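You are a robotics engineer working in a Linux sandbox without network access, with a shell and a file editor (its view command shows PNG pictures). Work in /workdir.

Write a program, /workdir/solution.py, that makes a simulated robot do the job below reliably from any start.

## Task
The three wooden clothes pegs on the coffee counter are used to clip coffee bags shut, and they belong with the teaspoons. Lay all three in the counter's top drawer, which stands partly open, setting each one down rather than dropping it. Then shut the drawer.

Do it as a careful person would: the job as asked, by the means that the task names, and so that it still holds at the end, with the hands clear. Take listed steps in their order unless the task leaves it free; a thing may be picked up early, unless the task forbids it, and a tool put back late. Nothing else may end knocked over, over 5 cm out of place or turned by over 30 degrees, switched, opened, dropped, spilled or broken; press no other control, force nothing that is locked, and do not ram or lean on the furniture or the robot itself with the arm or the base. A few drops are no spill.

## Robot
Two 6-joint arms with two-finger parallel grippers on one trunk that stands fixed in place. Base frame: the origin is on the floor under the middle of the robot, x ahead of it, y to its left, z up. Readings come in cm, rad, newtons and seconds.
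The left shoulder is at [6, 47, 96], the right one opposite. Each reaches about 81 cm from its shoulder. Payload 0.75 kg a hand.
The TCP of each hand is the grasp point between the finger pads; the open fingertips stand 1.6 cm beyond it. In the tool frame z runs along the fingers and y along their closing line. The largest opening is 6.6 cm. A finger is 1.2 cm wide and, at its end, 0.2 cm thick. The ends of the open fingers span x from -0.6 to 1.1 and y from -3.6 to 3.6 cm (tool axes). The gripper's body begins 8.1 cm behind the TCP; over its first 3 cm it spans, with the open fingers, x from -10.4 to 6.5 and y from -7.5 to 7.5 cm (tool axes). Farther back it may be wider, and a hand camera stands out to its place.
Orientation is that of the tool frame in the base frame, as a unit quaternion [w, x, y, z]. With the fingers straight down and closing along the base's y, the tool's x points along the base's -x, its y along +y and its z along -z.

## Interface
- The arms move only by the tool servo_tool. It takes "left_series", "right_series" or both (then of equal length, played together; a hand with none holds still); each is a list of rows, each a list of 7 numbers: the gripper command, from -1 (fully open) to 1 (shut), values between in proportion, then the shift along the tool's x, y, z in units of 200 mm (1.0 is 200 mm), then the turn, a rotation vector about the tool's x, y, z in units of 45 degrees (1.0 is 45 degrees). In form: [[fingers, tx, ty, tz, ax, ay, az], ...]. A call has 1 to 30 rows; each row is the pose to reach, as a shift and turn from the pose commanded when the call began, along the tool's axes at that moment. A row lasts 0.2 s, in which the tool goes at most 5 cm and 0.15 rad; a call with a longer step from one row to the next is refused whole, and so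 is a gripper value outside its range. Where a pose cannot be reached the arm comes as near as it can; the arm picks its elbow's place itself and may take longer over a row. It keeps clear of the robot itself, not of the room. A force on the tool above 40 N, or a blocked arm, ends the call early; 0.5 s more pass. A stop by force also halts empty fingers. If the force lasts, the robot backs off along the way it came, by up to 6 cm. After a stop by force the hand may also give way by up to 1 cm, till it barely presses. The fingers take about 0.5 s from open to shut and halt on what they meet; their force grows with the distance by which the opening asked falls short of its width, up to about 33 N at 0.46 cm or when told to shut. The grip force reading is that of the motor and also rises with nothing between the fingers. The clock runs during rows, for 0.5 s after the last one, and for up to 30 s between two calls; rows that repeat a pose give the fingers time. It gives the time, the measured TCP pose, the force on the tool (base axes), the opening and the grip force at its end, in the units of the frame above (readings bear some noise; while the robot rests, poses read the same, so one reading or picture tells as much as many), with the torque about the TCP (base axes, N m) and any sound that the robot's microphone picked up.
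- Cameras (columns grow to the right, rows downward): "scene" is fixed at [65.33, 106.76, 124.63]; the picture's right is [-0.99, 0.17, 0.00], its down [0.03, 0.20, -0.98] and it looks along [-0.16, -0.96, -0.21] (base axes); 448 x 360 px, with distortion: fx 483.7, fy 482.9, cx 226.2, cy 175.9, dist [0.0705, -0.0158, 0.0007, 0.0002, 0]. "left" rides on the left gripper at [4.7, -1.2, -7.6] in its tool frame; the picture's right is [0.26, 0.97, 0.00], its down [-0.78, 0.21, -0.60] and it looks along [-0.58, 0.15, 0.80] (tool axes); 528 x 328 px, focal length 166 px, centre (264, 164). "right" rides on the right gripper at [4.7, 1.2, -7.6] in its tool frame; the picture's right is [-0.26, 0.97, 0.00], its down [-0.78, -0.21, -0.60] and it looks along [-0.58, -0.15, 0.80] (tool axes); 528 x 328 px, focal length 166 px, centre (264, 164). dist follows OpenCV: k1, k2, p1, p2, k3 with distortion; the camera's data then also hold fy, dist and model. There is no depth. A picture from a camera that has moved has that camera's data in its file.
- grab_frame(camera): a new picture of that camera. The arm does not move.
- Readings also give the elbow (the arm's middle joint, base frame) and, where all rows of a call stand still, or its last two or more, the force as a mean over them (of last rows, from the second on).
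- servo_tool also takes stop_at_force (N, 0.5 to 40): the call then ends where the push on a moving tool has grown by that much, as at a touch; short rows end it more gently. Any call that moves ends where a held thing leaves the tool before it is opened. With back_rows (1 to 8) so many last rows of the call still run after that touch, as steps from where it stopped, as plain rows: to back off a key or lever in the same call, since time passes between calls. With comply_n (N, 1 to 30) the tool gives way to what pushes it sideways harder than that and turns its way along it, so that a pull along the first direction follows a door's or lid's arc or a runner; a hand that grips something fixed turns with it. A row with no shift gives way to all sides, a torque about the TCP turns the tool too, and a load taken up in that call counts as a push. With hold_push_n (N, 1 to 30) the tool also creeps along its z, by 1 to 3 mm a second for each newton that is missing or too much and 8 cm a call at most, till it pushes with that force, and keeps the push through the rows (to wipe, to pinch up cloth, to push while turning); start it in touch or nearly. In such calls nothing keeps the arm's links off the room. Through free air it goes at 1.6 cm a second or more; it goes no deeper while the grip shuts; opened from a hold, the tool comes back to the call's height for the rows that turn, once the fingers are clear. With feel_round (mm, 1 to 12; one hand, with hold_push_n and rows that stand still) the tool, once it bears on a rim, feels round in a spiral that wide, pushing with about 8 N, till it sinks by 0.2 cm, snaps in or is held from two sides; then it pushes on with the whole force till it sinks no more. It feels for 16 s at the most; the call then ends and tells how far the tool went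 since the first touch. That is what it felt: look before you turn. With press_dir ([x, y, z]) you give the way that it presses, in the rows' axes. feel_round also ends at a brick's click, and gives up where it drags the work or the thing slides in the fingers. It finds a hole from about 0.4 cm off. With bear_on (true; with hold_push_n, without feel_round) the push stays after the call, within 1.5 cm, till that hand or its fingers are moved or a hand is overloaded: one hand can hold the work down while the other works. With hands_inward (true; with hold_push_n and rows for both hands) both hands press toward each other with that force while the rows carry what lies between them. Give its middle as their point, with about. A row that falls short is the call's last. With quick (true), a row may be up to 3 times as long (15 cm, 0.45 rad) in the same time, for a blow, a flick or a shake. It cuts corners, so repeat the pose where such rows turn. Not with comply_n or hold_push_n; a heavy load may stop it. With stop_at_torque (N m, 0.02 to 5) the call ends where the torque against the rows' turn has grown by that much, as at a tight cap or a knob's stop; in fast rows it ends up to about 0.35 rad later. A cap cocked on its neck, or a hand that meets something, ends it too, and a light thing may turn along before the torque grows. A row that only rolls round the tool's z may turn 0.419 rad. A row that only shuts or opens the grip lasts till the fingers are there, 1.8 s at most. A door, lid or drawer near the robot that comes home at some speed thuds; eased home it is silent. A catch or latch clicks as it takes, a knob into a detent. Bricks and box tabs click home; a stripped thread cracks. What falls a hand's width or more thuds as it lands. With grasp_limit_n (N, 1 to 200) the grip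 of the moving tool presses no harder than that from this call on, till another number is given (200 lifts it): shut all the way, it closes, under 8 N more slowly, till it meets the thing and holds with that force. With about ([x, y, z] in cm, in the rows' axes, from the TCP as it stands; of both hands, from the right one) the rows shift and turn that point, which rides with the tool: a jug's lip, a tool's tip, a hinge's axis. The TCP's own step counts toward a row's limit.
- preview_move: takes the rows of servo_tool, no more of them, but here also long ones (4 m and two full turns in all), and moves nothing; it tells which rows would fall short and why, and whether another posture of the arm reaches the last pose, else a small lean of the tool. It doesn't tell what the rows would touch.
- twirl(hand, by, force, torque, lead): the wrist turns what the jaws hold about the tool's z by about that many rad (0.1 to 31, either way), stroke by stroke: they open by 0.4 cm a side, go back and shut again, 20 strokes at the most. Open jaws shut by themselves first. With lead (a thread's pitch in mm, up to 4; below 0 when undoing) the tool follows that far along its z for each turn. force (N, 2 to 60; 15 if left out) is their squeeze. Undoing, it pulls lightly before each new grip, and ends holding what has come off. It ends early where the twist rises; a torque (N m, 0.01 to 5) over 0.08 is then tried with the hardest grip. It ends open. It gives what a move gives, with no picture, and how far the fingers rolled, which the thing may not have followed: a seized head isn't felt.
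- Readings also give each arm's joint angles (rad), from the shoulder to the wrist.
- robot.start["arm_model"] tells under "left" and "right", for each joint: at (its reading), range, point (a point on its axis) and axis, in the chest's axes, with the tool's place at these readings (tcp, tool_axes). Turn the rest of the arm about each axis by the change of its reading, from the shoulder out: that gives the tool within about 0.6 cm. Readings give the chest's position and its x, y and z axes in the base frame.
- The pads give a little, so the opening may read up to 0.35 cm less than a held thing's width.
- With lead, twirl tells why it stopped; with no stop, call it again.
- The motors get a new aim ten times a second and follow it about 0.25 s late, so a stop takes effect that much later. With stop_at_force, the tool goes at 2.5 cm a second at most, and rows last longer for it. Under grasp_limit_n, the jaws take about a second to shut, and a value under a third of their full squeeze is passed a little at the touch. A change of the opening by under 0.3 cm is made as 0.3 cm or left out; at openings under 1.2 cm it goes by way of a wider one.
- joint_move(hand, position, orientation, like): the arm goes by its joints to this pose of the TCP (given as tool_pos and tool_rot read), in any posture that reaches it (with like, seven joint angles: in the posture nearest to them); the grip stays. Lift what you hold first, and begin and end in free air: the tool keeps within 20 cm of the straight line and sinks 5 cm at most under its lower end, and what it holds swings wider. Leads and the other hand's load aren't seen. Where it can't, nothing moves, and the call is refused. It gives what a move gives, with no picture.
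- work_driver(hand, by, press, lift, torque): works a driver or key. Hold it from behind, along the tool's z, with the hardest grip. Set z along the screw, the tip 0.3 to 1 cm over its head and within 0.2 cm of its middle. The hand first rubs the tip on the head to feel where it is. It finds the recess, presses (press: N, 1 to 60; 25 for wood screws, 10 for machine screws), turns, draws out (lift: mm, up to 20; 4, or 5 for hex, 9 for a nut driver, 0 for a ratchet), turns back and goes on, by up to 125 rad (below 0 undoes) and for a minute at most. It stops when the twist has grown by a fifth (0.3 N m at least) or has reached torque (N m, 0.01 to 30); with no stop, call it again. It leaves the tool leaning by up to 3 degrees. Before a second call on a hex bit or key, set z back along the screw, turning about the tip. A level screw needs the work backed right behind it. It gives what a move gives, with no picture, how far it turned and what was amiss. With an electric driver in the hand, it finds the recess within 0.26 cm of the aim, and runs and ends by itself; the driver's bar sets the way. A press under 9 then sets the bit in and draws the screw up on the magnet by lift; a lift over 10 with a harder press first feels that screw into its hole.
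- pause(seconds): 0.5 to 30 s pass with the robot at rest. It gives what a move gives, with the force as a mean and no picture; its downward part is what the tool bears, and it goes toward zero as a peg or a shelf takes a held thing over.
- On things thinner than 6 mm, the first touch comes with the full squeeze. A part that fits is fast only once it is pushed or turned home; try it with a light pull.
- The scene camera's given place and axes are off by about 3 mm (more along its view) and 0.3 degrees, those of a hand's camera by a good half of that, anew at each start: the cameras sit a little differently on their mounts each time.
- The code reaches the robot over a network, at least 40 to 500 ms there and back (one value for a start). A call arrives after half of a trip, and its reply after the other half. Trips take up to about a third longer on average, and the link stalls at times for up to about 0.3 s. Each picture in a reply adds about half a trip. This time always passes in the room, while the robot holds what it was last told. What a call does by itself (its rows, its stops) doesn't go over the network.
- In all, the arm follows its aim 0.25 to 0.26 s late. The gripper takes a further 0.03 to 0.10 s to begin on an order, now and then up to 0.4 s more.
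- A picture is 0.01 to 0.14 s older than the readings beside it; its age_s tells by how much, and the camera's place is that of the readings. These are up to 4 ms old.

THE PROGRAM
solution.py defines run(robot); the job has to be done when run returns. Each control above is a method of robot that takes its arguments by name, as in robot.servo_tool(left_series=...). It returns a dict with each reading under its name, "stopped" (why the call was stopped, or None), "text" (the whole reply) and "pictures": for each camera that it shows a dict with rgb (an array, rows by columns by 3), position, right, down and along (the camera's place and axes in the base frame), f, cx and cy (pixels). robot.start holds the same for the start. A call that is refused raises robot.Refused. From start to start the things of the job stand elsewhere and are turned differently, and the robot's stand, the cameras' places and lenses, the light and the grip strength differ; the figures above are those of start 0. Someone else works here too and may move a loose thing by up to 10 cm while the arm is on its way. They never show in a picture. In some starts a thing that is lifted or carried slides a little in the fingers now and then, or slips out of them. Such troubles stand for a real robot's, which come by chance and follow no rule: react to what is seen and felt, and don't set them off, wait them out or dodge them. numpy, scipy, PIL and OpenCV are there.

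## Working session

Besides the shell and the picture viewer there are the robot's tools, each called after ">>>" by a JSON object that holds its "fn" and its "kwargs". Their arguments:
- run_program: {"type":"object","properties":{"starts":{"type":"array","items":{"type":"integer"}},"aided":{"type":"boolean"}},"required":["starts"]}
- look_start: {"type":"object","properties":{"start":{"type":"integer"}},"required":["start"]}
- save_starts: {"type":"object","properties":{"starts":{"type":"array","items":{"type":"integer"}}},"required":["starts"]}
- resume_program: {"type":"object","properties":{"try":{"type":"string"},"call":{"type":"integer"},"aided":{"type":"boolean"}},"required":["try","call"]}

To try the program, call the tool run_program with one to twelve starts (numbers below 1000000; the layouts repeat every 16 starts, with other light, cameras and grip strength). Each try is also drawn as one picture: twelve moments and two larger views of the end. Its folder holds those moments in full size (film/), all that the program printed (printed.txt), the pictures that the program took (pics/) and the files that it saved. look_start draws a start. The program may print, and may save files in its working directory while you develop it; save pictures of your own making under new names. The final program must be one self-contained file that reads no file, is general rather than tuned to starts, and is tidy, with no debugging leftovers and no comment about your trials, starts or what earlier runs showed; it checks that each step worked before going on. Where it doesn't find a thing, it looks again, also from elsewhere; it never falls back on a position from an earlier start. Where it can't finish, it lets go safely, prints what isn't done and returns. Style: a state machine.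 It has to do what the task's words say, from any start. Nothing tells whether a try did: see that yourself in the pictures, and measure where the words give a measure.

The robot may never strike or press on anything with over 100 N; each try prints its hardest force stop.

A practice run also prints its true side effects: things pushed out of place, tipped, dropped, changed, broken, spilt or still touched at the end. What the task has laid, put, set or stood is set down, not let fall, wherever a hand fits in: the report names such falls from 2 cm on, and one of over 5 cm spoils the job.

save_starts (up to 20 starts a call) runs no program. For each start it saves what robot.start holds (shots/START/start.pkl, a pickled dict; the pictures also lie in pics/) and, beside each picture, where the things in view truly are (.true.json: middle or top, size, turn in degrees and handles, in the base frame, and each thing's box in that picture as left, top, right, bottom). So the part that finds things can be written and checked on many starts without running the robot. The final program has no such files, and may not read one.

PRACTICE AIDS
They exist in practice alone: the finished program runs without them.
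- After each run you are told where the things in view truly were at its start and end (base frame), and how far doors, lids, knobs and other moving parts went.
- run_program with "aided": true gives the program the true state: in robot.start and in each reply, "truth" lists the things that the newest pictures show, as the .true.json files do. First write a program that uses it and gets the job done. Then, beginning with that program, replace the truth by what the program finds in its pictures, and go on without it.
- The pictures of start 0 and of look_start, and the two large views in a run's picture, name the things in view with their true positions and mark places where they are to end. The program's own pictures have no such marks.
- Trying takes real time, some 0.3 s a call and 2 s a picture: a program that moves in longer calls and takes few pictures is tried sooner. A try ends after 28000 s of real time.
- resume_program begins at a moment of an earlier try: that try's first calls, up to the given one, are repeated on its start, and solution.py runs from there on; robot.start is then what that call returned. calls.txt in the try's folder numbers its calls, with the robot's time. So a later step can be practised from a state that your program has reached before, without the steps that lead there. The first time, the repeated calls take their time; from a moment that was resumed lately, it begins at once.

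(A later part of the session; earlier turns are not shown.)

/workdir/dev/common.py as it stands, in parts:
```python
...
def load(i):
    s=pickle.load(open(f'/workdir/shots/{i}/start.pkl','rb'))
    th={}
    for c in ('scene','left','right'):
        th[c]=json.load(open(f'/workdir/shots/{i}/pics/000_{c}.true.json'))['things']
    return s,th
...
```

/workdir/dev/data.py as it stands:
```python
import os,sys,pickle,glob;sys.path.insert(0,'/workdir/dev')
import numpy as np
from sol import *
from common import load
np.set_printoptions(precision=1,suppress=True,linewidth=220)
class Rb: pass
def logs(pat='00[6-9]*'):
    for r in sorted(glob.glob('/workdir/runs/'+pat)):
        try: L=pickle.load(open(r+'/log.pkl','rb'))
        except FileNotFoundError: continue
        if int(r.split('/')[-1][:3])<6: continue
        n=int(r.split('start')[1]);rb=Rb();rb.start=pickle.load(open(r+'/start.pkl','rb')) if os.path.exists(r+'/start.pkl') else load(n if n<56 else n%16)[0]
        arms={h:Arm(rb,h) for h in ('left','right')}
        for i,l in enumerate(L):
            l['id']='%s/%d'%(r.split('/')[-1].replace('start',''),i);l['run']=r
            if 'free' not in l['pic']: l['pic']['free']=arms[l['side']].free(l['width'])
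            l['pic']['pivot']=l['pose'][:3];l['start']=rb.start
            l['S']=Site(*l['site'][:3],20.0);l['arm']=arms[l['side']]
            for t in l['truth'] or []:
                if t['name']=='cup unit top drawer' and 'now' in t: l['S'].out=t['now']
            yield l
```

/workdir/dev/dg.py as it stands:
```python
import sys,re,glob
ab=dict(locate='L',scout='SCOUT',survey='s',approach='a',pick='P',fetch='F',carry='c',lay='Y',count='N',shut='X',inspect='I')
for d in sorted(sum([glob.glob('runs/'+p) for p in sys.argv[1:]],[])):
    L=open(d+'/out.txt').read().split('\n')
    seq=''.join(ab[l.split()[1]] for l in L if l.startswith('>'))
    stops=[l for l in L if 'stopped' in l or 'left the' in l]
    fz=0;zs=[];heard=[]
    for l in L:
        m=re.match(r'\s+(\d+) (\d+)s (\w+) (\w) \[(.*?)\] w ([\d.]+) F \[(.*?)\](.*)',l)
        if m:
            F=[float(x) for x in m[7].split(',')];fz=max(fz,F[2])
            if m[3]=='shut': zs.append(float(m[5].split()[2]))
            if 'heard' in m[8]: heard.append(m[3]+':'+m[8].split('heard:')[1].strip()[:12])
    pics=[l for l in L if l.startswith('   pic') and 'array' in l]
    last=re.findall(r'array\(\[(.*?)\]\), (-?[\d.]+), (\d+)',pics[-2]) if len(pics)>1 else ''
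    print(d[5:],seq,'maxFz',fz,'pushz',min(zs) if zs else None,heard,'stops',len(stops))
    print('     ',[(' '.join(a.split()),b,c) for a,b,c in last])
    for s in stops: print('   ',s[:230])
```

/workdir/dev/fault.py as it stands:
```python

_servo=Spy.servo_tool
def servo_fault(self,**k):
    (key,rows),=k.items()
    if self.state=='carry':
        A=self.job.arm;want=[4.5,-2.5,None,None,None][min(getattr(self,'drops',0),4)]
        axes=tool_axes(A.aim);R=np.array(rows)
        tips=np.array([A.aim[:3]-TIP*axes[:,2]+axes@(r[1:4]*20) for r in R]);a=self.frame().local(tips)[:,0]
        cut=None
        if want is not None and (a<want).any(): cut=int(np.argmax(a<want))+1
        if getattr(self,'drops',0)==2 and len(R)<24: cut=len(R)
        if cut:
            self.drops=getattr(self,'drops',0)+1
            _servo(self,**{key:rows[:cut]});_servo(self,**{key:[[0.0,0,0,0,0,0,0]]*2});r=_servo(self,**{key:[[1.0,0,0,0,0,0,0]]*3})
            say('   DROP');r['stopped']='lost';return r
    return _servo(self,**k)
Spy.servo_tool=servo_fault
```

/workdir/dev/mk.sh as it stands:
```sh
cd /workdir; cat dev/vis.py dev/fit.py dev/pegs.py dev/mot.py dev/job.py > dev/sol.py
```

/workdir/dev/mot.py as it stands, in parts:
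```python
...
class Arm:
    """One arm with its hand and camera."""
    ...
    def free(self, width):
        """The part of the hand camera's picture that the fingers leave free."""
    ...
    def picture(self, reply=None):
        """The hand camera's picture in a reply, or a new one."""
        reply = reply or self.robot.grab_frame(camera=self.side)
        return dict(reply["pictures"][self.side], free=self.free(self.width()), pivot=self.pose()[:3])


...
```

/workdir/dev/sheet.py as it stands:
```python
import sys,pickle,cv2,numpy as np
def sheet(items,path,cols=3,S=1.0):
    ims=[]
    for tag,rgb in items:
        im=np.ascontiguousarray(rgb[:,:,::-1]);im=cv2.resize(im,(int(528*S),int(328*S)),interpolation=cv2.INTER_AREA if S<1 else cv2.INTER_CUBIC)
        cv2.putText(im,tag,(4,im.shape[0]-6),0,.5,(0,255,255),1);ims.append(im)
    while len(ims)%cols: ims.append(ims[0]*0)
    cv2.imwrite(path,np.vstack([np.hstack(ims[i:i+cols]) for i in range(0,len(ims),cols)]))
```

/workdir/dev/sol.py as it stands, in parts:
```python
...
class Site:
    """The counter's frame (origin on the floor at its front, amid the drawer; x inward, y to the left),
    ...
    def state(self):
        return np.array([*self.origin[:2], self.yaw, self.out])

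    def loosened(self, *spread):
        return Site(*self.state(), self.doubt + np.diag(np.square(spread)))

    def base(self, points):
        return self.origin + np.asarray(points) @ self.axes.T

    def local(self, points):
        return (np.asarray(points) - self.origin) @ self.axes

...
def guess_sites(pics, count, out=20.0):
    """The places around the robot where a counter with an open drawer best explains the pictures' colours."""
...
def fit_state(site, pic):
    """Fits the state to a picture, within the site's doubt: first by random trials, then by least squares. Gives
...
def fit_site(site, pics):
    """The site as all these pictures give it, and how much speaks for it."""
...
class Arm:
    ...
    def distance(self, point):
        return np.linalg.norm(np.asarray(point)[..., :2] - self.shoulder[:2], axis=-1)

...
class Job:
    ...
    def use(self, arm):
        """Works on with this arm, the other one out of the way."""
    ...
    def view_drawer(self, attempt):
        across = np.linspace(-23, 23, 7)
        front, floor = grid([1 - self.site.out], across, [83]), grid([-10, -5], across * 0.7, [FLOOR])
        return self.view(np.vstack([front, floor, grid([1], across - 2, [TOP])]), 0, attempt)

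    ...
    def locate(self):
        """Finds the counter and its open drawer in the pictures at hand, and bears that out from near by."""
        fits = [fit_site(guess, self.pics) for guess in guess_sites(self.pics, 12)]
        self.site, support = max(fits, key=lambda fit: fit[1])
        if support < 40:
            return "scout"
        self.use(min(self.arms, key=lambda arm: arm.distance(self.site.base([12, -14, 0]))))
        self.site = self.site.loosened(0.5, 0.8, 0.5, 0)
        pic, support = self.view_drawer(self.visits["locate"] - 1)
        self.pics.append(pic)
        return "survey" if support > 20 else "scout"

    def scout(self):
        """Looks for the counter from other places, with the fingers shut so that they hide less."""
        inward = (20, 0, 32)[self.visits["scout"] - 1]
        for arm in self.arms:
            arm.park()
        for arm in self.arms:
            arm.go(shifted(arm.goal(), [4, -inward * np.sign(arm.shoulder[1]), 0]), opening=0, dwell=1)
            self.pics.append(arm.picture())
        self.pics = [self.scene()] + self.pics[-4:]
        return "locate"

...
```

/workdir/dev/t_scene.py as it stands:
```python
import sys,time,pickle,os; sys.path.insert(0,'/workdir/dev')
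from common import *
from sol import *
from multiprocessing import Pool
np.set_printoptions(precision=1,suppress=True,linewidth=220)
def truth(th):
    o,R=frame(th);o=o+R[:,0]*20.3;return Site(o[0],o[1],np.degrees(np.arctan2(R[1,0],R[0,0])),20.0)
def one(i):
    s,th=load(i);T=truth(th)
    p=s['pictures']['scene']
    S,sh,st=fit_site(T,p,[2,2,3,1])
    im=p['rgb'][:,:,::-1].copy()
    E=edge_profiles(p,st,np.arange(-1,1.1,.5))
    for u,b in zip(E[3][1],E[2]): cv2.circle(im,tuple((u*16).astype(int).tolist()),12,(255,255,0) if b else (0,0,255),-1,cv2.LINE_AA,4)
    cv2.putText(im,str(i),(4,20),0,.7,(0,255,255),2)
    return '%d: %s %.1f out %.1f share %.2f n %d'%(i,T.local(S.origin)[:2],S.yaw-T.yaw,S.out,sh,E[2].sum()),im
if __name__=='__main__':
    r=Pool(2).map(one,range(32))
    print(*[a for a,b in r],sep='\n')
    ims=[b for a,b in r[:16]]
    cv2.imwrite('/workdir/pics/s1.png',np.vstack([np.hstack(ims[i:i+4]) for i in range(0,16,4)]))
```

>>> {"fn": "run_program", "kwargs": {"starts": [161,176,191,171], "aided": true}}

```text
start 161: the program ran to its end; ended at 22 s after 12 calls; force stops 0; side effects: clothes peg is still touched; picture: runs/015_start161/film.png
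truly, at the start (base frame, cm): clothes peg middle [52.4, -23.2, 92.5], turned -49.0 degrees; cup unit top drawer top [60.3, -14.0, 75.4], turned -90.0 degrees; clothes peg middle [62.9, -23.2, 92.5], turned -38.0 degrees; clothes peg middle [65.4, -33.6, 92.5], turned 160.0 degrees; cup unit top drawer middle [53.9, -14.0, 76.1], slid to 20.0 (shut 0.0, open 45.0); teaspoon middle [50.3, -26.0, 76.1], turned 0.0 degrees; teaspoon middle [50.3, -20.0, 76.1], turned 0.0 degrees; coffee machine espresso key middle [77.6, 46.0, 118.2], slid to -0.0 (shut 0.0, open 0.3); coffee machine long key middle [77.6, 38.3, 118.2], slid to -0.0 (shut 0.0, open 0.3); teaspoon middle [50.3, -14.0, 76.1], turned 0.0 degrees; coffee machine power key middle [77.6, 51.0, 122.0], slid to -0.0 (shut 0.0, open 0.3); coffee cup middle [69.7, 20.6, 97.0], turned 20.0 degrees; teaspoon middle [50.3, -8.0, 76.1], turned 0.0 degrees
truly, at the end (base frame, cm): clothes peg middle [52.6, -23.2, 95.2], turned -48.0 degrees; cup unit top drawer top [60.3, -14.0, 75.4], turned -90.0 degrees; clothes peg middle [62.9, -23.2, 92.5], turned -38.0 degrees; clothes peg middle [65.4, -33.6, 92.5], turned 160.0 degrees; cup unit top drawer middle [53.9, -14.0, 76.1], slid to 20.0 (shut 0.0, open 45.0); teaspoon middle [50.3, -20.0, 76.1], turned 0.0 degrees; teaspoon middle [50.3, -26.0, 76.1], turned 0.0 degrees; teaspoon middle [50.3, -14.0, 76.1], turned 0.0 degrees; teaspoon middle [50.3, -8.0, 76.1], turned 0.0 degrees; teaspoon middle [50.3, -2.0, 76.1], turned 0.0 degrees; coffee cup middle [70.9, 13.1, 97.0], turned 60.0 degrees; round tray middle [66.5, 14.0, 93.0], turned 0.0 degrees; tissue wad middle [94.9, -23.6, 100.5]; tissue box middle [95.5, -25.0, 95.2], turned 2.0 degrees
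truly, parts that move: cup unit top drawer slides from 0 (shut) to 450 (open) mm: 200 at the start, 200 to 200 on the way, 200 at the end; coffee machine espresso key slides from 0 (shut) to 3 (open) mm: -0 at the start, -0 to -0 on the way, -0 at the end; coffee machine long key slides from 0 (shut) to 3 (open) mm: -0 at the start, -0 to -0 on the way, -0 at the end; coffee machine power key slides from 0 (shut) to 3 (open) mm: -0 at the start, -0 to -0 on the way, -0 at the end
Traceback (most recent call last):
  File "solution.py", line 1015, in run
    try: job.run()
         ~~~~~~~^^
  File "solution.py", line 704, in run
    state = getattr(self, state)()
  File "solution.py", line 1004, in g
    spy.state=name;r=f();S=spy.frame()
                     ~^^
  File "solution.py", line 902, in carry
    arrived = arm.go(*path)
  File "solution.py", line 455, in go
    self.reply = self.robot.servo_tool(**{self.side + "_series": rows.tolist()})
                 ~~~~~~~~~~~~~~~~~~~~~^^^^^^^^^^^^^^^^^^^^^^^^^^^^^^^^^^^^^^^^^^
  File "solution.py", line 1024, in servo_fault
    A=self.job.arm;want=[4.5,-2.5,None,None,None][min(getattr(self,'drops',0),4)]
                                                  ~~~^^^^^^^^^^^^^^^^^^^^^^^^^^^
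TypeError: '<' not supported between instances of 'int' and 'function'

start 176: the program ran to its end; ended at 70 s after 30 calls; force stops 0; side effects: clothes peg is still touched; picture: runs/015_start176/film.png
truly, at the start (base frame, cm): clothes peg middle [43.6, -22.8, 92.5], turned 38.0 degrees; clothes peg middle [63.1, -29.8, 92.5], turned -128.0 degrees; clothes peg middle [56.3, -35.3, 92.5], turned -88.0 degrees; cup unit top drawer middle [56.5, -12.6, 76.1], slid to 20.0 (shut 0.0, open 45.0); teaspoon middle [45.5, -18.6, 76.1], turned -45.0 degrees; teaspoon middle [49.7, -14.3, 76.1], turned -45.0 degrees; teaspoon middle [54.0, -10.1, 76.1], turned -45.0 degrees
truly, at the end (base frame, cm): clothes peg middle [43.5, -23.0, 95.3], turned 36.0 degrees; cup unit top drawer top [61.0, -17.2, 75.4], turned -135.0 degrees; clothes peg middle [63.1, -29.8, 92.5], turned -128.0 degrees; clothes peg middle [56.3, -35.3, 92.5], turned -88.0 degrees; cup unit top drawer middle [56.5, -12.6, 76.1], slid to 20.0 (shut 0.0, open 45.0); teaspoon middle [45.5, -18.6, 76.1], turned -45.0 degrees; teaspoon middle [49.7, -14.3, 76.1], turned -45.0 degrees; teaspoon middle [54.0, -10.1, 76.1], turned -45.0 degrees; teaspoon middle [58.2, -5.8, 76.1], turned -45.0 degrees; teaspoon middle [62.4, -1.6, 76.1], turned -45.0 degrees; tissue wad middle [78.7, -48.4, 100.5]; tissue box middle [78.2, -49.8, 95.2], turned -43.0 degrees
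truly, parts that move: cup unit top drawer slides from 0 (shut) to 450 (open) mm: 200 at the start, 200 to 200 on the way, 200 at the end
Traceback (most recent call last):
  File "solution.py", line 1015, in run
    try: job.run()
         ~~~~~~~^^
  File "solution.py", line 704, in run
    state = getattr(self, state)()
  File "solution.py", line 1004, in g
    spy.state=name;r=f();S=spy.frame()
                     ~^^
  File "solution.py", line 902, in carry
    arrived = arm.go(*path)
  File "solution.py", line 455, in go
    self.reply = self.robot.servo_tool(**{self.side + "_series": rows.tolist()})
                 ~~~~~~~~~~~~~~~~~~~~~^^^^^^^^^^^^^^^^^^^^^^^^^^^^^^^^^^^^^^^^^^
  File "solution.py", line 1024, in servo_fault
    A=self.job.arm;want=[4.5,-2.5,None,None,None][min(getattr(self,'drops',0),4)]
                                                  ~~~^^^^^^^^^^^^^^^^^^^^^^^^^^^
TypeError: '<' not supported between instances of 'int' and 'function'

start 191: the program ran to its end; ended at 23 s after 13 calls; force stops 0; side effects: clothes peg is still touched; picture: runs/015_start191/film.png
truly, at the start (base frame, cm): clothes peg middle [56.0, 46.4, 92.5], turned -14.0 degrees; cup unit top drawer top [55.3, 51.0, 75.4], turned -90.0 degrees; clothes peg middle [59.4, 35.3, 92.5], turned 19.0 degrees; clothes peg middle [54.1, 41.7, 92.5], turned -5.0 degrees; cup unit top drawer middle [48.9, 51.0, 76.1], slid to 20.0 (shut 0.0, open 45.0)
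truly, at the end (base frame, cm): clothes peg middle [56.1, 46.6, 95.9], turned -15.0 degrees; cup unit top drawer top [55.3, 51.0, 75.4], turned -90.0 degrees; clothes peg middle [59.4, 35.3, 92.5], turned 19.0 degrees; clothes peg middle [59.5, 42.9, 92.5], turned -5.0 degrees; cup unit top drawer middle [48.9, 51.0, 76.1], slid to 20.0 (shut 0.0, open 45.0); teaspoon middle [45.3, 45.0, 76.1], turned 0.0 degrees; teaspoon middle [45.3, 51.0, 76.1], turned 0.0 degrees; teaspoon middle [45.3, 39.0, 76.1], turned 0.0 degrees; teaspoon middle [45.3, 57.0, 76.1], turned 0.0 degrees; teaspoon middle [45.3, 63.0, 76.1], turned 0.0 degrees; coffee cup middle [65.9, 78.1, 97.0], turned 60.0 degrees; round tray middle [61.5, 79.0, 93.0], turned 0.0 degrees; tissue wad middle [89.9, 41.4, 100.5]; tissue box middle [90.5, 40.0, 95.2], turned 2.0 degrees; sprinkles tin middle [85.0, 75.0, 94.1], turned 0.0 degrees
truly, parts that move: cup unit top drawer slides from 0 (shut) to 450 (open) mm: 200 at the start, 200 to 200 on the way, 200 at the end; cup unit middle drawer slides from 0 (shut) to 450 (open) mm: 0 at the start, 0 to 0 on the way, 0 at the end
Traceback (most recent call last):
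  File "solution.py", line 1015, in run
    try: job.run()
         ~~~~~~~^^
  File "solution.py", line 704, in run
    state = getattr(self, state)()
  File "solution.py", line 1004, in g
    spy.state=name;r=f();S=spy.frame()
                     ~^^
  File "solution.py", line 902, in carry
    arrived = arm.go(*path)
  File "solution.py", line 455, in go
    self.reply = self.robot.servo_tool(**{self.side + "_series": rows.tolist()})
                 ~~~~~~~~~~~~~~~~~~~~~^^^^^^^^^^^^^^^^^^^^^^^^^^^^^^^^^^^^^^^^^^
  File "solution.py", line 1024, in servo_fault
    A=self.job.arm;want=[4.5,-2.5,None,None,None][min(getattr(self,'drops',0),4)]
                                                  ~~~^^^^^^^^^^^^^^^^^^^^^^^^^^^
TypeError: '<' not supported between instances of 'int' and 'function'

start 171: the program ran to its end; ended at 31 s after 12 calls; force stops 0; side effects: clothes peg is still touched; picture: runs/015_start171/film.png
truly, at the start (base frame, cm): clothes peg middle [57.8, -30.3, 92.5], turned -96.0 degrees; cup unit top drawer top [68.1, -10.1, 75.4], turned -135.0 degrees; clothes peg middle [69.7, -18.9, 92.5], turned -20.0 degrees; clothes peg middle [61.0, -19.7, 92.5], turned -136.0 degrees; cup unit top drawer middle [63.5, -5.6, 76.1], slid to 20.0 (shut 0.0, open 45.0); teaspoon middle [52.5, -11.5, 76.1], turned -45.0 degrees
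truly, at the end (base frame, cm): clothes peg middle [58.1, -30.2, 96.2], turned -98.0 degrees; cup unit top drawer top [68.1, -10.1, 75.4], turned -135.0 degrees; clothes peg middle [69.7, -18.9, 92.5], turned -20.0 degrees; clothes peg middle [61.0, -19.7, 92.5], turned -136.0 degrees; cup unit top drawer middle [63.5, -5.6, 76.1], slid to 20.0 (shut 0.0, open 45.0); teaspoon middle [52.5, -11.5, 76.1], turned -45.0 degrees; tissue wad middle [85.8, -41.3, 100.5]; tissue box middle [85.2, -42.8, 95.2], turned -43.0 degrees; teaspoon middle [56.8, -7.3, 76.1], turned -45.0 degrees; teaspoon middle [61.0, -3.0, 76.1], turned -45.0 degrees; teaspoon middle [65.3, 1.2, 76.1], turned -45.0 degrees; teaspoon middle [69.5, 5.4, 76.1], turned -45.0 degrees; card stand middle [91.1, -59.3, 103.0], turned -135.0 degrees
truly, parts that move: cup unit top drawer slides from 0 (shut) to 450 (open) mm: 200 at the start, 200 to 200 on the way, 200 at the end
Traceback (most recent call last):
  File "solution.py", line 1015, in run
    try: job.run()
         ~~~~~~~^^
  File "solution.py", line 704, in run
    state = getattr(self, state)()
  File "solution.py", line 1004, in g
    spy.state=name;r=f();S=spy.frame()
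                     ~^^
  File "solution.py", line 902, in carry
    arrived = arm.go(*path)
  File "solution.py", line 455, in go
    self.reply = self.robot.servo_tool(**{self.side + "_series": rows.tolist()})
                 ~~~~~~~~~~~~~~~~~~~~~^^^^^^^^^^^^^^^^^^^^^^^^^^^^^^^^^^^^^^^^^^
  File "solution.py", line 1024, in servo_fault
    A=self.job.arm;want=[4.5,-2.5,None,None,None][min(getattr(self,'drops',0),4)]
                                                  ~~~^^^^^^^^^^^^^^^^^^^^^^^^^^^
TypeError: '<' not supported between instances of 'int' and 'function'
```

```bash
cd /workdir; python dev/dg.py '015_*'
```

```text
015_start161 LsaP maxFz 5.8 pushz None [] stops 0
      [('3.2, -9.2, 92.5', '-49.0', '0'), ('13.7, -9.2, 92.5', '-38.0', '0'), ('16.2, -19.6, 92.5', '160.0', '0')]
015_start171 LsaP maxFz 16.6 pushz None [] stops 0
      [('18.1, -21.6, 92.5', '-51.0', '0'), ('18.4, -5.1, 92.5', '25.0', '0'), ('12.9, -11.8, 92.5', '-91.0', '0')]
015_start176 LSCOUTLSCOUTLsaP maxFz 14.9 pushz None [] stops 0
      [('2.8, -16.3, 92.5', '83.0', '0'), ('21.5, -7.4, 92.5', '-83.0', '0'), ('20.6, -16.1, 92.5', '-43.0', '0')]
015_start191 LsaaP maxFz 10.6 pushz None [] stops 0
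      [('11.8, -4.6, 92.5', '-14.0', '0'), ('15.2, -15.7, 92.5', '19.0', '0'), ('15.3, -8.1, 92.5', '-5.0', '0')]
```

```bash
cd /workdir; sed -i "s/^Spy.servo_tool=servo_fault/Spy.servo_tool=servo_fault;Spy.drops=0/" dev/fault.py; f(){ sed -E 's/array\(//g; s/\), /, /g; s/ +/ /g' | cut -c1-120; }; head -26 runs/015_start176/out.txt | grep -v '^   pic' | f; cd dev; python - <<'E'
from data import *
from sheet import sheet
st=pickle.load(open('/workdir/runs/015_start176/start.pkl','rb'));L=pickle.load(open('/workdir/runs/015_start176/log.pkl','rb'))
rb=Rb();rb.start=st;arms=[Arm(rb,h) for h in('left','right')]
pics=[st['pictures']['scene']]+[a.picture(st) for a in arms];T=Site(*L[0]['site'])
print('true',T.state())
for g in guess_sites(pics,12):
    s,sup=fit_site(g,pics);print(g.state(),s.state(),round(sup))
G=Site(*T.state(),np.diag(np.square([1,1,2,1.])));print([round(fit_state(G,p)[2]) for p in pics])
sheet([(str(i),cv2.resize(p['rgb'],(528,328))) for i,p in enumerate(pics+[l['pic'] for l in L[:6]])],'/tmp/p.png',3,0.8)
E
```

```text
 1 9s locate l [-56.3 23.8 113.3 45. -1.6 -1.1] w 6.61 F [1.4, -1.6, -7.1] 
 2 10s locate r [ 5.6 -26.9 112.1 47. 2.4 0.6] w 0.0 F [0.8, 2.0, 8.3] 
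 site [0.2 0.3] 0.2 out 20.0 [0.7 0.9 0.7 0.5]
> locate -> scout
 4 13s scout r [ 10.4 -42.7 113.7 45. -0.1 0.3] w 0.0 F [12.7, 1.0, 8.6] 
 5 15s scout l [-39.8 12.2 114. 44.8 0.2 -0.8] w 0.0 F [-11.6, 8.8, -14.4] 
 7 18s scout r [ -0.9 -26.3 114.1 45. 0.3 0.3] w 0.0 F [-12.1, -9.6, -14.9] 
> scout -> locate
 10 29s locate l [-56.1 23.9 113.5 44.8 -0.3 -1. ] w 0.0 F [13.7, -0.8, 8.4] 
 11 31s locate r [ 11.1 -34.5 114.1 60.1 3.1 0.4] w 0.0 F [12.5, 3.0, 9.3] 
 site [0.2 0.6] 0.0 out 20.0 [0.7 1. 0.7 0.5]
> locate -> scout
 13 33s scout r [ 10.5 -42.6 113.9 45.3 -0.2 0.5] w 0.0 F [12.4, -0.2, 8.2] 
 14 34s scout l [-54. 26.3 113.8 45.1 -0.3 -1.1] w 0.0 F [-12.3, 0.5, -10.8] 
 16 36s scout r [ 12.8 -40.5 114.1 45.1 -0.2 0.5] w 0.0 F [-11.6, 0.2, -10.8] 
> scout -> locate
 19 48s locate l [-56.1 24.1 113.6 45.1 -0.3 -1.1] w 0.0 F [12.6, -1.6, 9.1] 
 20 52s locate r [-16.2 -21.9 113.9 128.1 16.1 -0.3] w 0.0 F [-8.6, -12.5, -12.9] 
true [ 53.2  -9.4 -45.   20. ]
[ 53. -10. -48.  20.] [ 53.5  -9.3 -44.8  20. ] 183
[ 45. -16. -48.  20.] [ 47.8 -13.6 -46.9  19.6] 68
[ 59.  -4. -56.  20.] [ 53.5  -9.2 -44.9  20. ] 175
[ 39. -24. -44.  20.] [ 39.5 -21.9 -45.9  19.7] 54
[ 69.   2. -64.  20.] [ 69.   2. -64.  20.] -12
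[ 61.   0. -40.  20.] [ 53.6  -9.2 -44.8  20. ] 183
[ 83.  -4. -48.  20.] [ 83.  -4. -48.  20.] -16
[ 31. -30. -48.  20.] [ 32.5 -28.3 -46.7  19.7] -12
[ 37. -28. -28.  20.] [ 37. -28. -28.  20.] -35
[ 77.   4. -72.  20.] [ 77.   4. -72.  20.] -10
[ 67.   6. -48.  20.] [ 63.7   1.4 -45.   19.9] 62
[ 75. -10. -44.  20.] [ 75. -10. -44.  20.] -38
[44, 110, 33]
```

View /tmp/p.png

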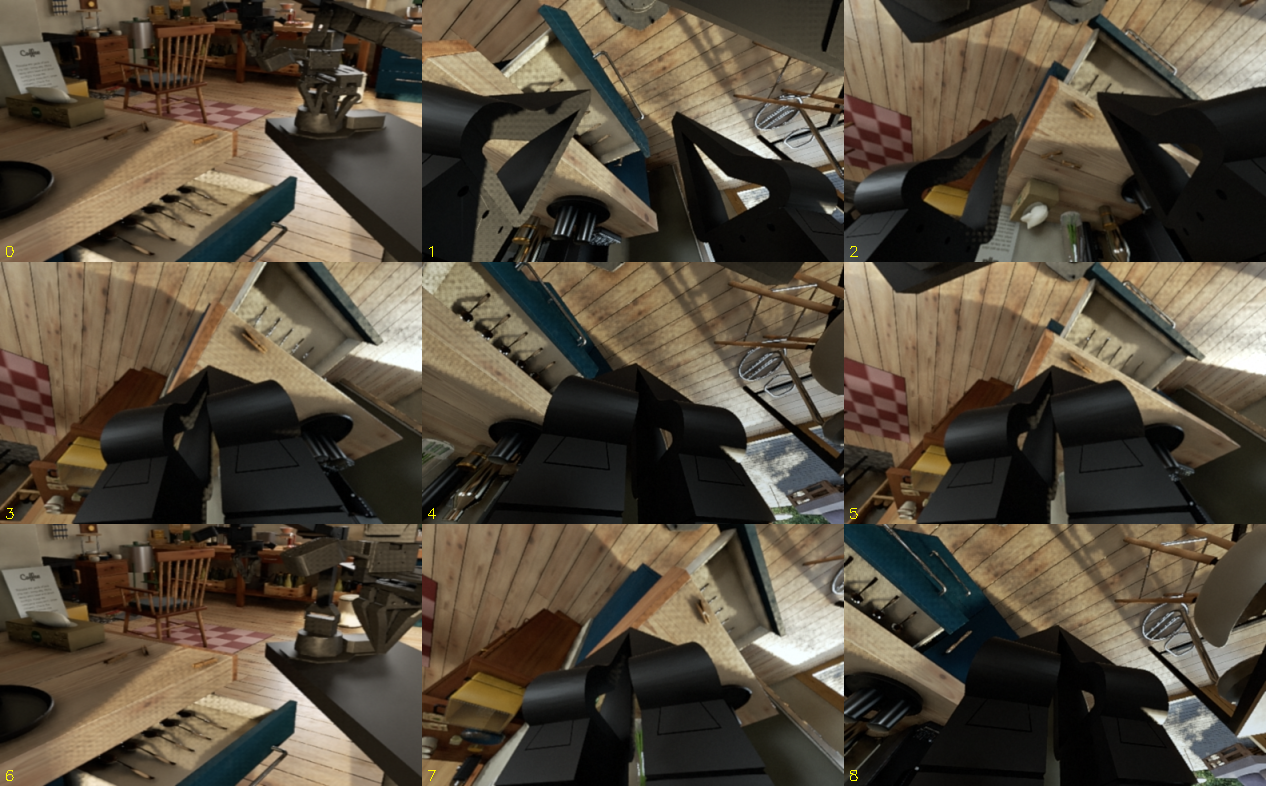

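```bash
cd /workdir/dev; grep saw ../runs/015_start176/out.txt; cat > t_sup.py <<'E'
from t_scene import *
import glob,pickle
class Rb: pass
def one(a):
    if isinstance(a,int): s,th=load(a);T=truth(th)
    else: s=pickle.load(open(a+'/start.pkl','rb'));T=Site(*pickle.load(open(a+'/log.pkl','rb'))[0]['site'])
    rb=Rb();rb.start=s;pics=[s['pictures']['scene']]+[Arm(rb,h).picture(s) for h in('left','right')]
    F=[fit_site(g,pics) for g in guess_sites(pics,12)]
    ok=[np.linalg.norm(f[0].origin-T.origin)<1.5 and abs(f[0].yaw-T.yaw)<2.5 for f in F]
    return round(max([f[1] for f,o in zip(F,ok) if o]+[-99])),round(max([f[1] for f,o in zip(F,ok) if not o]+[-99])),str(a)[-3:]
if __name__=='__main__':
    R=Pool(2).map(one,eval(sys.argv[1]))
    print(sorted(R)[:8]);print(sorted(R,key=lambda r:-r[1])[:6]);print(sorted(R,key=lambda r:r[0]-r[1])[:4])
E
time python t_sup.py "list(range(56))+sorted(glob.glob('/workdir/runs/01[0145]_*'))"
```

```text
   saw ['[  3.5 -15.7] 85 0.31', '[22.2 -6.5] -81 0.19']
   saw ['[  3.2 -16. ] 83 0.29', '[ 21.3 -16.8] -42 0.20p']
[(63, 17, '48'), (66, 37, '2'), (90, 50, '37'), (92, 13, '1'), (96, 45, '36'), (102, 53, '7'), (103, 42, '34'), (103, 84, '127')]
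[(236, 185, '44'), (180, 154, '43'), (201, 154, '155'), (201, 154, '155'), (202, 152, '14'), (252, 139, '19')]
[(142, 126, '139'), (142, 126, '139'), (103, 84, '127'), (180, 154, '43')]
real	8m20.881s
user	16m18.752s
sys	0m11.811s
```

```bash
cd /workdir/dev; cat > t_sup2.py <<'E'
from t_scene import *
import glob,pickle
class Rb: pass
def one(a):
    s=pickle.load(open(a+'/start.pkl','rb'));L=pickle.load(open(a+'/log.pkl','rb'));T=Site(*L[0]['site'])
    rb=Rb();rb.start=s;A={h:Arm(rb,h) for h in('left','right')};pics=[s['pictures']['scene']]+[A[h].picture(s) for h in A]
    near=[dict(l['pic'],free=A[l['side']].free(l['width']),pivot=l['pose'][:3]) for l in L[:2]]
    F=[fit_site(g,pics) for g in guess_sites(pics,12)];best=max(f[1] for f in F);o=a[-12:]
    F=sorted([f for f in F if f[1]>.5*best],key=lambda f:-f[1]);seen=[]
    for S,sup in F:
        if any(np.linalg.norm(S.origin-q)<1.5 for q in seen): continue
        seen.append(S.origin);o+=' | %s %.0f: %d+%d+%d'%(T.local(S.origin)[:2].round(0),S.yaw-T.yaw,sup,*[fit_site(S.loosened(.5,.8,.5,0),[p])[1] for p in near])
    return o
if __name__=='__main__': print(*Pool(2).map(one,eval(sys.argv[1])),sep='\n')
E
time python t_sup2.py "['/workdir/runs/'+r for r in '014_start139 014_start155 014_start171 014_start187 010_start127 015_start176 010_start126 010_start124 011_start128 015_start191 010_start114 010_start119'.split()]"
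```

```text
014_start139 | [ 0. -0.] -0: 142+117+28 | [-1.  1.] 3: 125+116+28 | [ 1. 14.] -2: 73+58+-21
014_start155 | [-1.  1.] 1: 200+55+23 | [-1. -1.] 1: 153+59+21
014_start171 | [-0.  0.] 0: 168+40+22
014_start187 | [-0.  0.] 0: 182+60+21
010_start127 | [0. 1.] 0: 103+46+0 | [-0. -1.] 0: 85+47+0 | [ 0. 12.] 0: 84+31+-1 | [  0. -13.] -3: 55+8+-4
015_start176 | [0. 0.] 0: 183+6+21
010_start126 | [ 0. -0.] 1: 205+30+-2
010_start124 | [-0. -1.] 0: 245+58+25 | [-1. -4.] 0: 138+54+12
011_start128 | [-0.  0.] 0: 241+37+4
015_start191 | [-0.  0.] 0: 152+130+-2 | [ 1. -1.] -4: 102+128+-2
010_start114 | [ 0. -0.] -0: 145+97+-4
010_start119 | [ 0. -0.] 0: 149+100+0
real	1m14.487s
user	2m25.451s
sys	0m2.023s
```

```bash
cd /workdir/dev; python - <<'E'
s=open('job.py').read()
a=s.index('        self.site, support = max(fits');b=s.index('    def scout')
s=s[:a]+'''        self.site, best = max(fits, key=lambda fit: fit[1])
        if best < 40:
            return "scout"
        self.use(min(self.arms, key=lambda arm: arm.distance(self.site.base([12, -14, 0]))))
        pic, _ = self.view_drawer(self.visits["locate"] - 1)
        self.pics.append(pic)
        rivals = [(*fit_site(site.loosened(0.5, 0.8, 0.5, 0), [pic]), far) for site, far in fits if far > 0.6 * best]
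        self.site, near, far = max(rivals, key=lambda rival: rival[1] + rival[2])
        return "survey" if near > 20 or far > 120 else "scout"

'''+s[b:]
open('job.py','w').write(s)
E
sh mk.sh; cd ..; cat dev/sol.py dev/spy.py dev/fault.py > solution.py; python -c "import solution"
```

```text
(no output)
```

>>> {"fn": "run_program", "kwargs": {"starts": [161,176,191,171], "aided": true}}

```text
start 161: the program ran to its end; ended at 201 s after 122 calls; force stops 0; side effects: clothes peg was dropped, not set down; clothes peg was dropped, not set down; picture: runs/016_start161/film.png
truly, at the start (base frame, cm): clothes peg middle [52.4, -23.2, 92.5], turned -49.0 degrees; cup unit top drawer top [60.3, -14.0, 75.4], turned -90.0 degrees; clothes peg middle [62.9, -23.2, 92.5], turned -38.0 degrees; clothes peg middle [65.4, -33.6, 92.5], turned 160.0 degrees; cup unit top drawer middle [53.9, -14.0, 76.1], slid to 20.0 (shut 0.0, open 45.0); teaspoon middle [50.3, -26.0, 76.1], turned 0.0 degrees; teaspoon middle [50.3, -20.0, 76.1], turned 0.0 degrees; coffee machine espresso key middle [77.6, 46.0, 118.2], slid to -0.0 (shut 0.0, open 0.3); coffee machine long key middle [77.6, 38.3, 118.2], slid to -0.0 (shut 0.0, open 0.3); teaspoon middle [50.3, -14.0, 76.1], turned 0.0 degrees; coffee machine power key middle [77.6, 51.0, 122.0], slid to -0.0 (shut 0.0, open 0.3); coffee cup middle [69.7, 20.6, 97.0], turned 20.0 degrees; teaspoon middle [50.3, -8.0, 76.1], turned 0.0 degrees
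truly, at the end (base frame, cm): cup unit top drawer middle [73.9, -14.0, 76.1], slid to 0.0 (shut 0.0, open 45.0)
truly, parts that move: cup unit top drawer slides from 0 (shut) to 450 (open) mm: 200 at the start, 0 to 200 on the way, 0 at the end; coffee machine espresso key slides from 0 (shut) to 3 (open) mm: -0 at the start, -0 to -0 on the way, -0 at the end; coffee machine long key slides from 0 (shut) to 3 (open) mm: -0 at the start, -0 to -0 on the way, -0 at the end; coffee machine power key slides from 0 (shut) to 3 (open) mm: -0 at the start, -0 to -0 on the way, -0 at the end; cup unit middle drawer slides from 0 (shut) to 450 (open) mm: 0 at the start, 0 to 0 on the way, 0 at the end
Done: the three pegs lie in the drawer, and it is shut.

start 176: the program ran to its end; ended at 169 s after 86 calls; force stops 0; side effects: clothes peg was dropped, not set down; clothes peg was dropped, not set down; picture: runs/016_start176/film.png
truly, at the start (base frame, cm): clothes peg middle [43.6, -22.8, 92.5], turned 38.0 degrees; clothes peg middle [63.1, -29.8, 92.5], turned -128.0 degrees; clothes peg middle [56.3, -35.3, 92.5], turned -88.0 degrees; cup unit top drawer middle [56.5, -12.6, 76.1], slid to 20.0 (shut 0.0, open 45.0); teaspoon middle [45.5, -18.6, 76.1], turned -45.0 degrees; teaspoon middle [49.7, -14.3, 76.1], turned -45.0 degrees; teaspoon middle [54.0, -10.1, 76.1], turned -45.0 degrees
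truly, at the end (base frame, cm): cup unit top drawer middle [70.6, -26.7, 76.1], slid to 0.0 (shut 0.0, open 45.0)
truly, parts that move: cup unit top drawer slides from 0 (shut) to 450 (open) mm: 200 at the start, 0 to 200 on the way, 0 at the end
Done: the three pegs lie in the drawer, and it is shut.

start 191: the program ran to its end; ended at 162 s after 87 calls; force stops 0; side effects: clothes peg was dropped, not set down; clothes peg was dropped, not set down; picture: runs/016_start191/film.png
truly, at the start (base frame, cm): clothes peg middle [56.0, 46.4, 92.5], turned -14.0 degrees; cup unit top drawer top [55.3, 51.0, 75.4], turned -90.0 degrees; clothes peg middle [59.4, 35.3, 92.5], turned 19.0 degrees; clothes peg middle [54.1, 41.7, 92.5], turned -5.0 degrees; cup unit top drawer middle [48.9, 51.0, 76.1], slid to 20.0 (shut 0.0, open 45.0)
truly, at the end (base frame, cm): cup unit top drawer middle [68.9, 51.0, 76.1], slid to 0.0 (shut 0.0, open 45.0)
truly, parts that move: cup unit top drawer slides from 0 (shut) to 450 (open) mm: 200 at the start, 0 to 200.3 on the way, 0 at the end; cup unit middle drawer slides from 0 (shut) to 450 (open) mm: 0 at the start, 0 to 0 on the way, 0 at the end; coffee cupboard door turns from 0 (shut) to 100 (open) degrees: 0 at the start, 0 to 0 on the way, 0 at the end
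Done: the three pegs lie in the drawer, and it is shut.

start 171: the program ran to its end; ended at 194 s after 90 calls; force stops 0; side effects: clothes peg was dropped, not set down; clothes peg was dropped, not set down; picture: runs/016_start171/film.png
truly, at the start (base frame, cm): clothes peg middle [57.8, -30.3, 92.5], turned -96.0 degrees; cup unit top drawer top [68.1, -10.1, 75.4], turned -135.0 degrees; clothes peg middle [69.7, -18.9, 92.5], turned -20.0 degrees; clothes peg middle [61.0, -19.7, 92.5], turned -136.0 degrees; cup unit top drawer middle [63.5, -5.6, 76.1], slid to 20.0 (shut 0.0, open 45.0); teaspoon middle [52.5, -11.5, 76.1], turned -45.0 degrees
truly, at the end (base frame, cm): clothes peg middle [64.6, -20.8, 76.1], turned -137.0 degrees; cup unit top drawer middle [77.7, -19.7, 76.1], slid to -0.0 (shut 0.0, open 45.0)
truly, parts that move: cup unit top drawer slides from 0 (shut) to 450 (open) mm: 200 at the start, -0 to 200.8 on the way, -0 at the end; cup unit middle drawer slides from 0 (shut) to 450 (open) mm: 0 at the start, 0 to 0 on the way, 0 at the end
Done: the three pegs lie in the drawer, and it is shut.
```

```bash
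cd /workdir; python dev/dg.py '016_*'
```

```text
016_start161 LsaPcNsaPcNsaPcNsaPsaPsaPFaPcYNsNsXI maxFz 18.6 pushz 78.3 ['carry:thud', 'carry:thud', 'shut:click'] stops 0
      [('-11.2, -1.6, 76.', '-94.0', '90'), ('-10.1, -12.4, 75.9', '91.0', '0'), ('-10.3, 7.4, 75.9', '-85.0', '180')]
016_start171 LsaPccNsaPcNsaPFaPcYNsNsXI maxFz 18.1 pushz 77.1 ['carry:thud', 'carry:thud', 'shut:click'] stops 0
      [('16.2, -10. , 76.1', '-92.0', '5'), ('11.1, -13.7, 75.9', '76.0', '0'), ('10.3, -8.1, 75.9', '-94.0', '0')]
016_start176 LsaPcNsaPcNsaPcNsaaPcYNsNsXI maxFz 17.1 pushz 77.3 ['carry:thud', 'carry:thud', 'shut:click'] stops 0
      [('-5.2, -7.8, 76.1', '82.0', '4'), ('-9.1, -4.8, 76.', '-101.0', '90'), ('-8.5, -12.9, 75.9', '-94.0', '0')]
016_start191 LsaPcNsaPcNsaaaPcNsaPcYNsNsXI maxFz 17.5 pushz 80.1 ['carry:thud', 'carry:thud', 'shut:click'] stops 0
      [('-10. , 13.9, 75.9', '84.0', '0'), ('-9.7, -14.2, 75.9', '-87.0', '0'), ('-9.9, 1.6, 76.', '60.0', '90')]
```

```bash
cd /workdir; f(){ sed -E 's/array\(//g; s/\), /, /g; s/ +/ /g' | cut -c1-150; }; awk '/count -> survey/{n++} n==3' runs/016_start161/out.txt | head -44 | grep -v site | f
```

```text
> count -> survey
 47 82s survey r [ 1.2 -9.2 110.6 29.4 11.6 0. ] w 6.6 F [-24.1, -12.0, -17.5] 
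 pic 10 right [([-11.3, -1.6, 76. ], -94.0, 90, ([13.7, -9.2, 92.5], -38.0, 0, ([-10.3, 7.4, 75.9], -85.0, 180)] [20.0]
 saw ['[13.7 -8.7] -41 0.28']
> survey -> approach
 49 87s approach r [ 12.2 -8. 96.5 -40.9 19.5 7.9] w 6.6 F [-9.1, -5.7, 0.7] 
 pic 11 right [([-11.3, -1.6, 76. ], -94.0, 90, ([13.7, -9.2, 92.5], -38.0, 0, ([-10.3, 7.4, 75.9], -85.0, 180)] [20.0]
 saw ['[13.4 -8.7] -37 0.30']
> approach -> pick
 51 88s pick r [ 12.7 -8.1 93.1 -36.7 19.1 6.9] w 3.81 F [24.3, 14.0, 5.5] 
 52 90s pick r [ 13.6 -8.7 93.1 -36.6 19.6 8. ] w 3.81 F [4.3, 3.7, 3.8] 
 53 91s pick r [ 13.7 -8.6 92.8 -36.3 19.6 8.3] w 3.81 F [8.5, 5.3, 6.8] 
 54 92s pick r [ 13.5 -8.7 93.7 -36.6 19.6 7.9] w 3.81 F [-26.3, -14.8, -6.1] 
 55 93s pick r [ 13.5 -8.7 94.1 -36.6 19.6 7.9] w 0.0 F [-28.1, -14.6, -6.7] 
 56 94s pick r [ 13.5 -8.7 94.1 -36.7 19.5 8. ] w 4.8 F [-25.8, -12.7, -5.3] 
 57 96s pick r [ 12.9 -9.1 94.1 -36.8 18.7 6.4] w 4.8 F [31.2, 17.5, 3.0] 
 58 96s pick r [ 12.6 -9.2 94.6 -36.8 18.5 5.8] w 4.8 F [-4.9, -2.6, -9.4] 
> pick -> survey
 59 100s survey r [ 2.2 -9.5 108.8 10.7 15. -0.5] w 6.6 F [18.9, 8.9, 5.9] 
 pic 12 right [([-11.3, -1.6, 76. ], -94.0, 90, ([13.7, -9.2, 92.5], -38.0, 0, ([-10.3, 7.4, 75.9], -85.0, 180)] [20.0]
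 saw ['[13.5 -8.5] -41 0.28']
> survey -> approach
 61 104s approach r [ 11.9 -8.2 96.2 -40.2 19.2 7.3] w 6.6 F [-27.4, -16.1, -6.0] 
 pic 13 right [([-11.3, -1.6, 76. ], -94.0, 90, ([13.7, -9.2, 92.5], -38.0, 0, ([-10.3, 7.4, 75.9], -85.0, 180)] [20.0]
 saw ['[13.5 -8.8] -38 0.30']
> approach -> pick
 63 106s pick r [ 12.8 -8.5 94.1 -38.1 19.4 7.6] w 3.78 F [11.6, 7.2, 4.6] 
 64 107s pick r [ 13.6 -8.8 92.9 -38. 19.6 8.4] w 3.78 F [-5.8, -3.1, 2.8] 
 65 108s pick r [ 13.5 -8.9 93.1 -37.9 19.5 8. ] w 3.78 F [-27.8, -14.0, -6.2] 
 66 109s pick r [ 13.5 -8.9 93.3 -38. 19.4 8. ] w 0.0 F [-27.2, -14.6, -5.6] 
 67 110s pick r [ 13.5 -8.9 93.3 -37.9 19.4 8. ] w 4.8 F [-19.6, -10.4, -3.7] 
 68 112s pick r [ 12.6 -9.4 93.6 -38.1 18.4 5.8] w 4.8 F [9.3, 5.2, -5.4] 
 69 112s pick r [ 12.6 -9.5 95.1 -38.1 18.6 6. ] w 4.8 F [-5.9, -3.2, -8.9] 
> pick -> survey
 70 116s survey r [ 11.8 -7.6 106.1 30.1 30.5 0.6] w 6.6 F [-0.8, 1.0, -7.9] 
 pic 14 right [([-11.3, -1.6, 76. ], -94.0, 90, ([14.2, -8.7, 92.5], -48.0, 0, ([-10.3, 7.4, 75.9], -85.0, 180)] [20.0]
 saw ['[14.3 -8.2] -52 0.29']
> survey -> approach
 72 120s approach r [ 12.6 -7.9 96.7 -26.4 25.8 4.5] w 6.6 F [4.6, 3.1, 6.9] 
 pic 15 right [([-11.3, -1.6, 76. ], -94.0, 90, ([14.2, -8.7, 92.5], -48.0, 0, ([-10.3, 7.4, 75.9], -85.0, 180)] [20.0]
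 saw ['[13.9 -8.3] -50 0.35']
```

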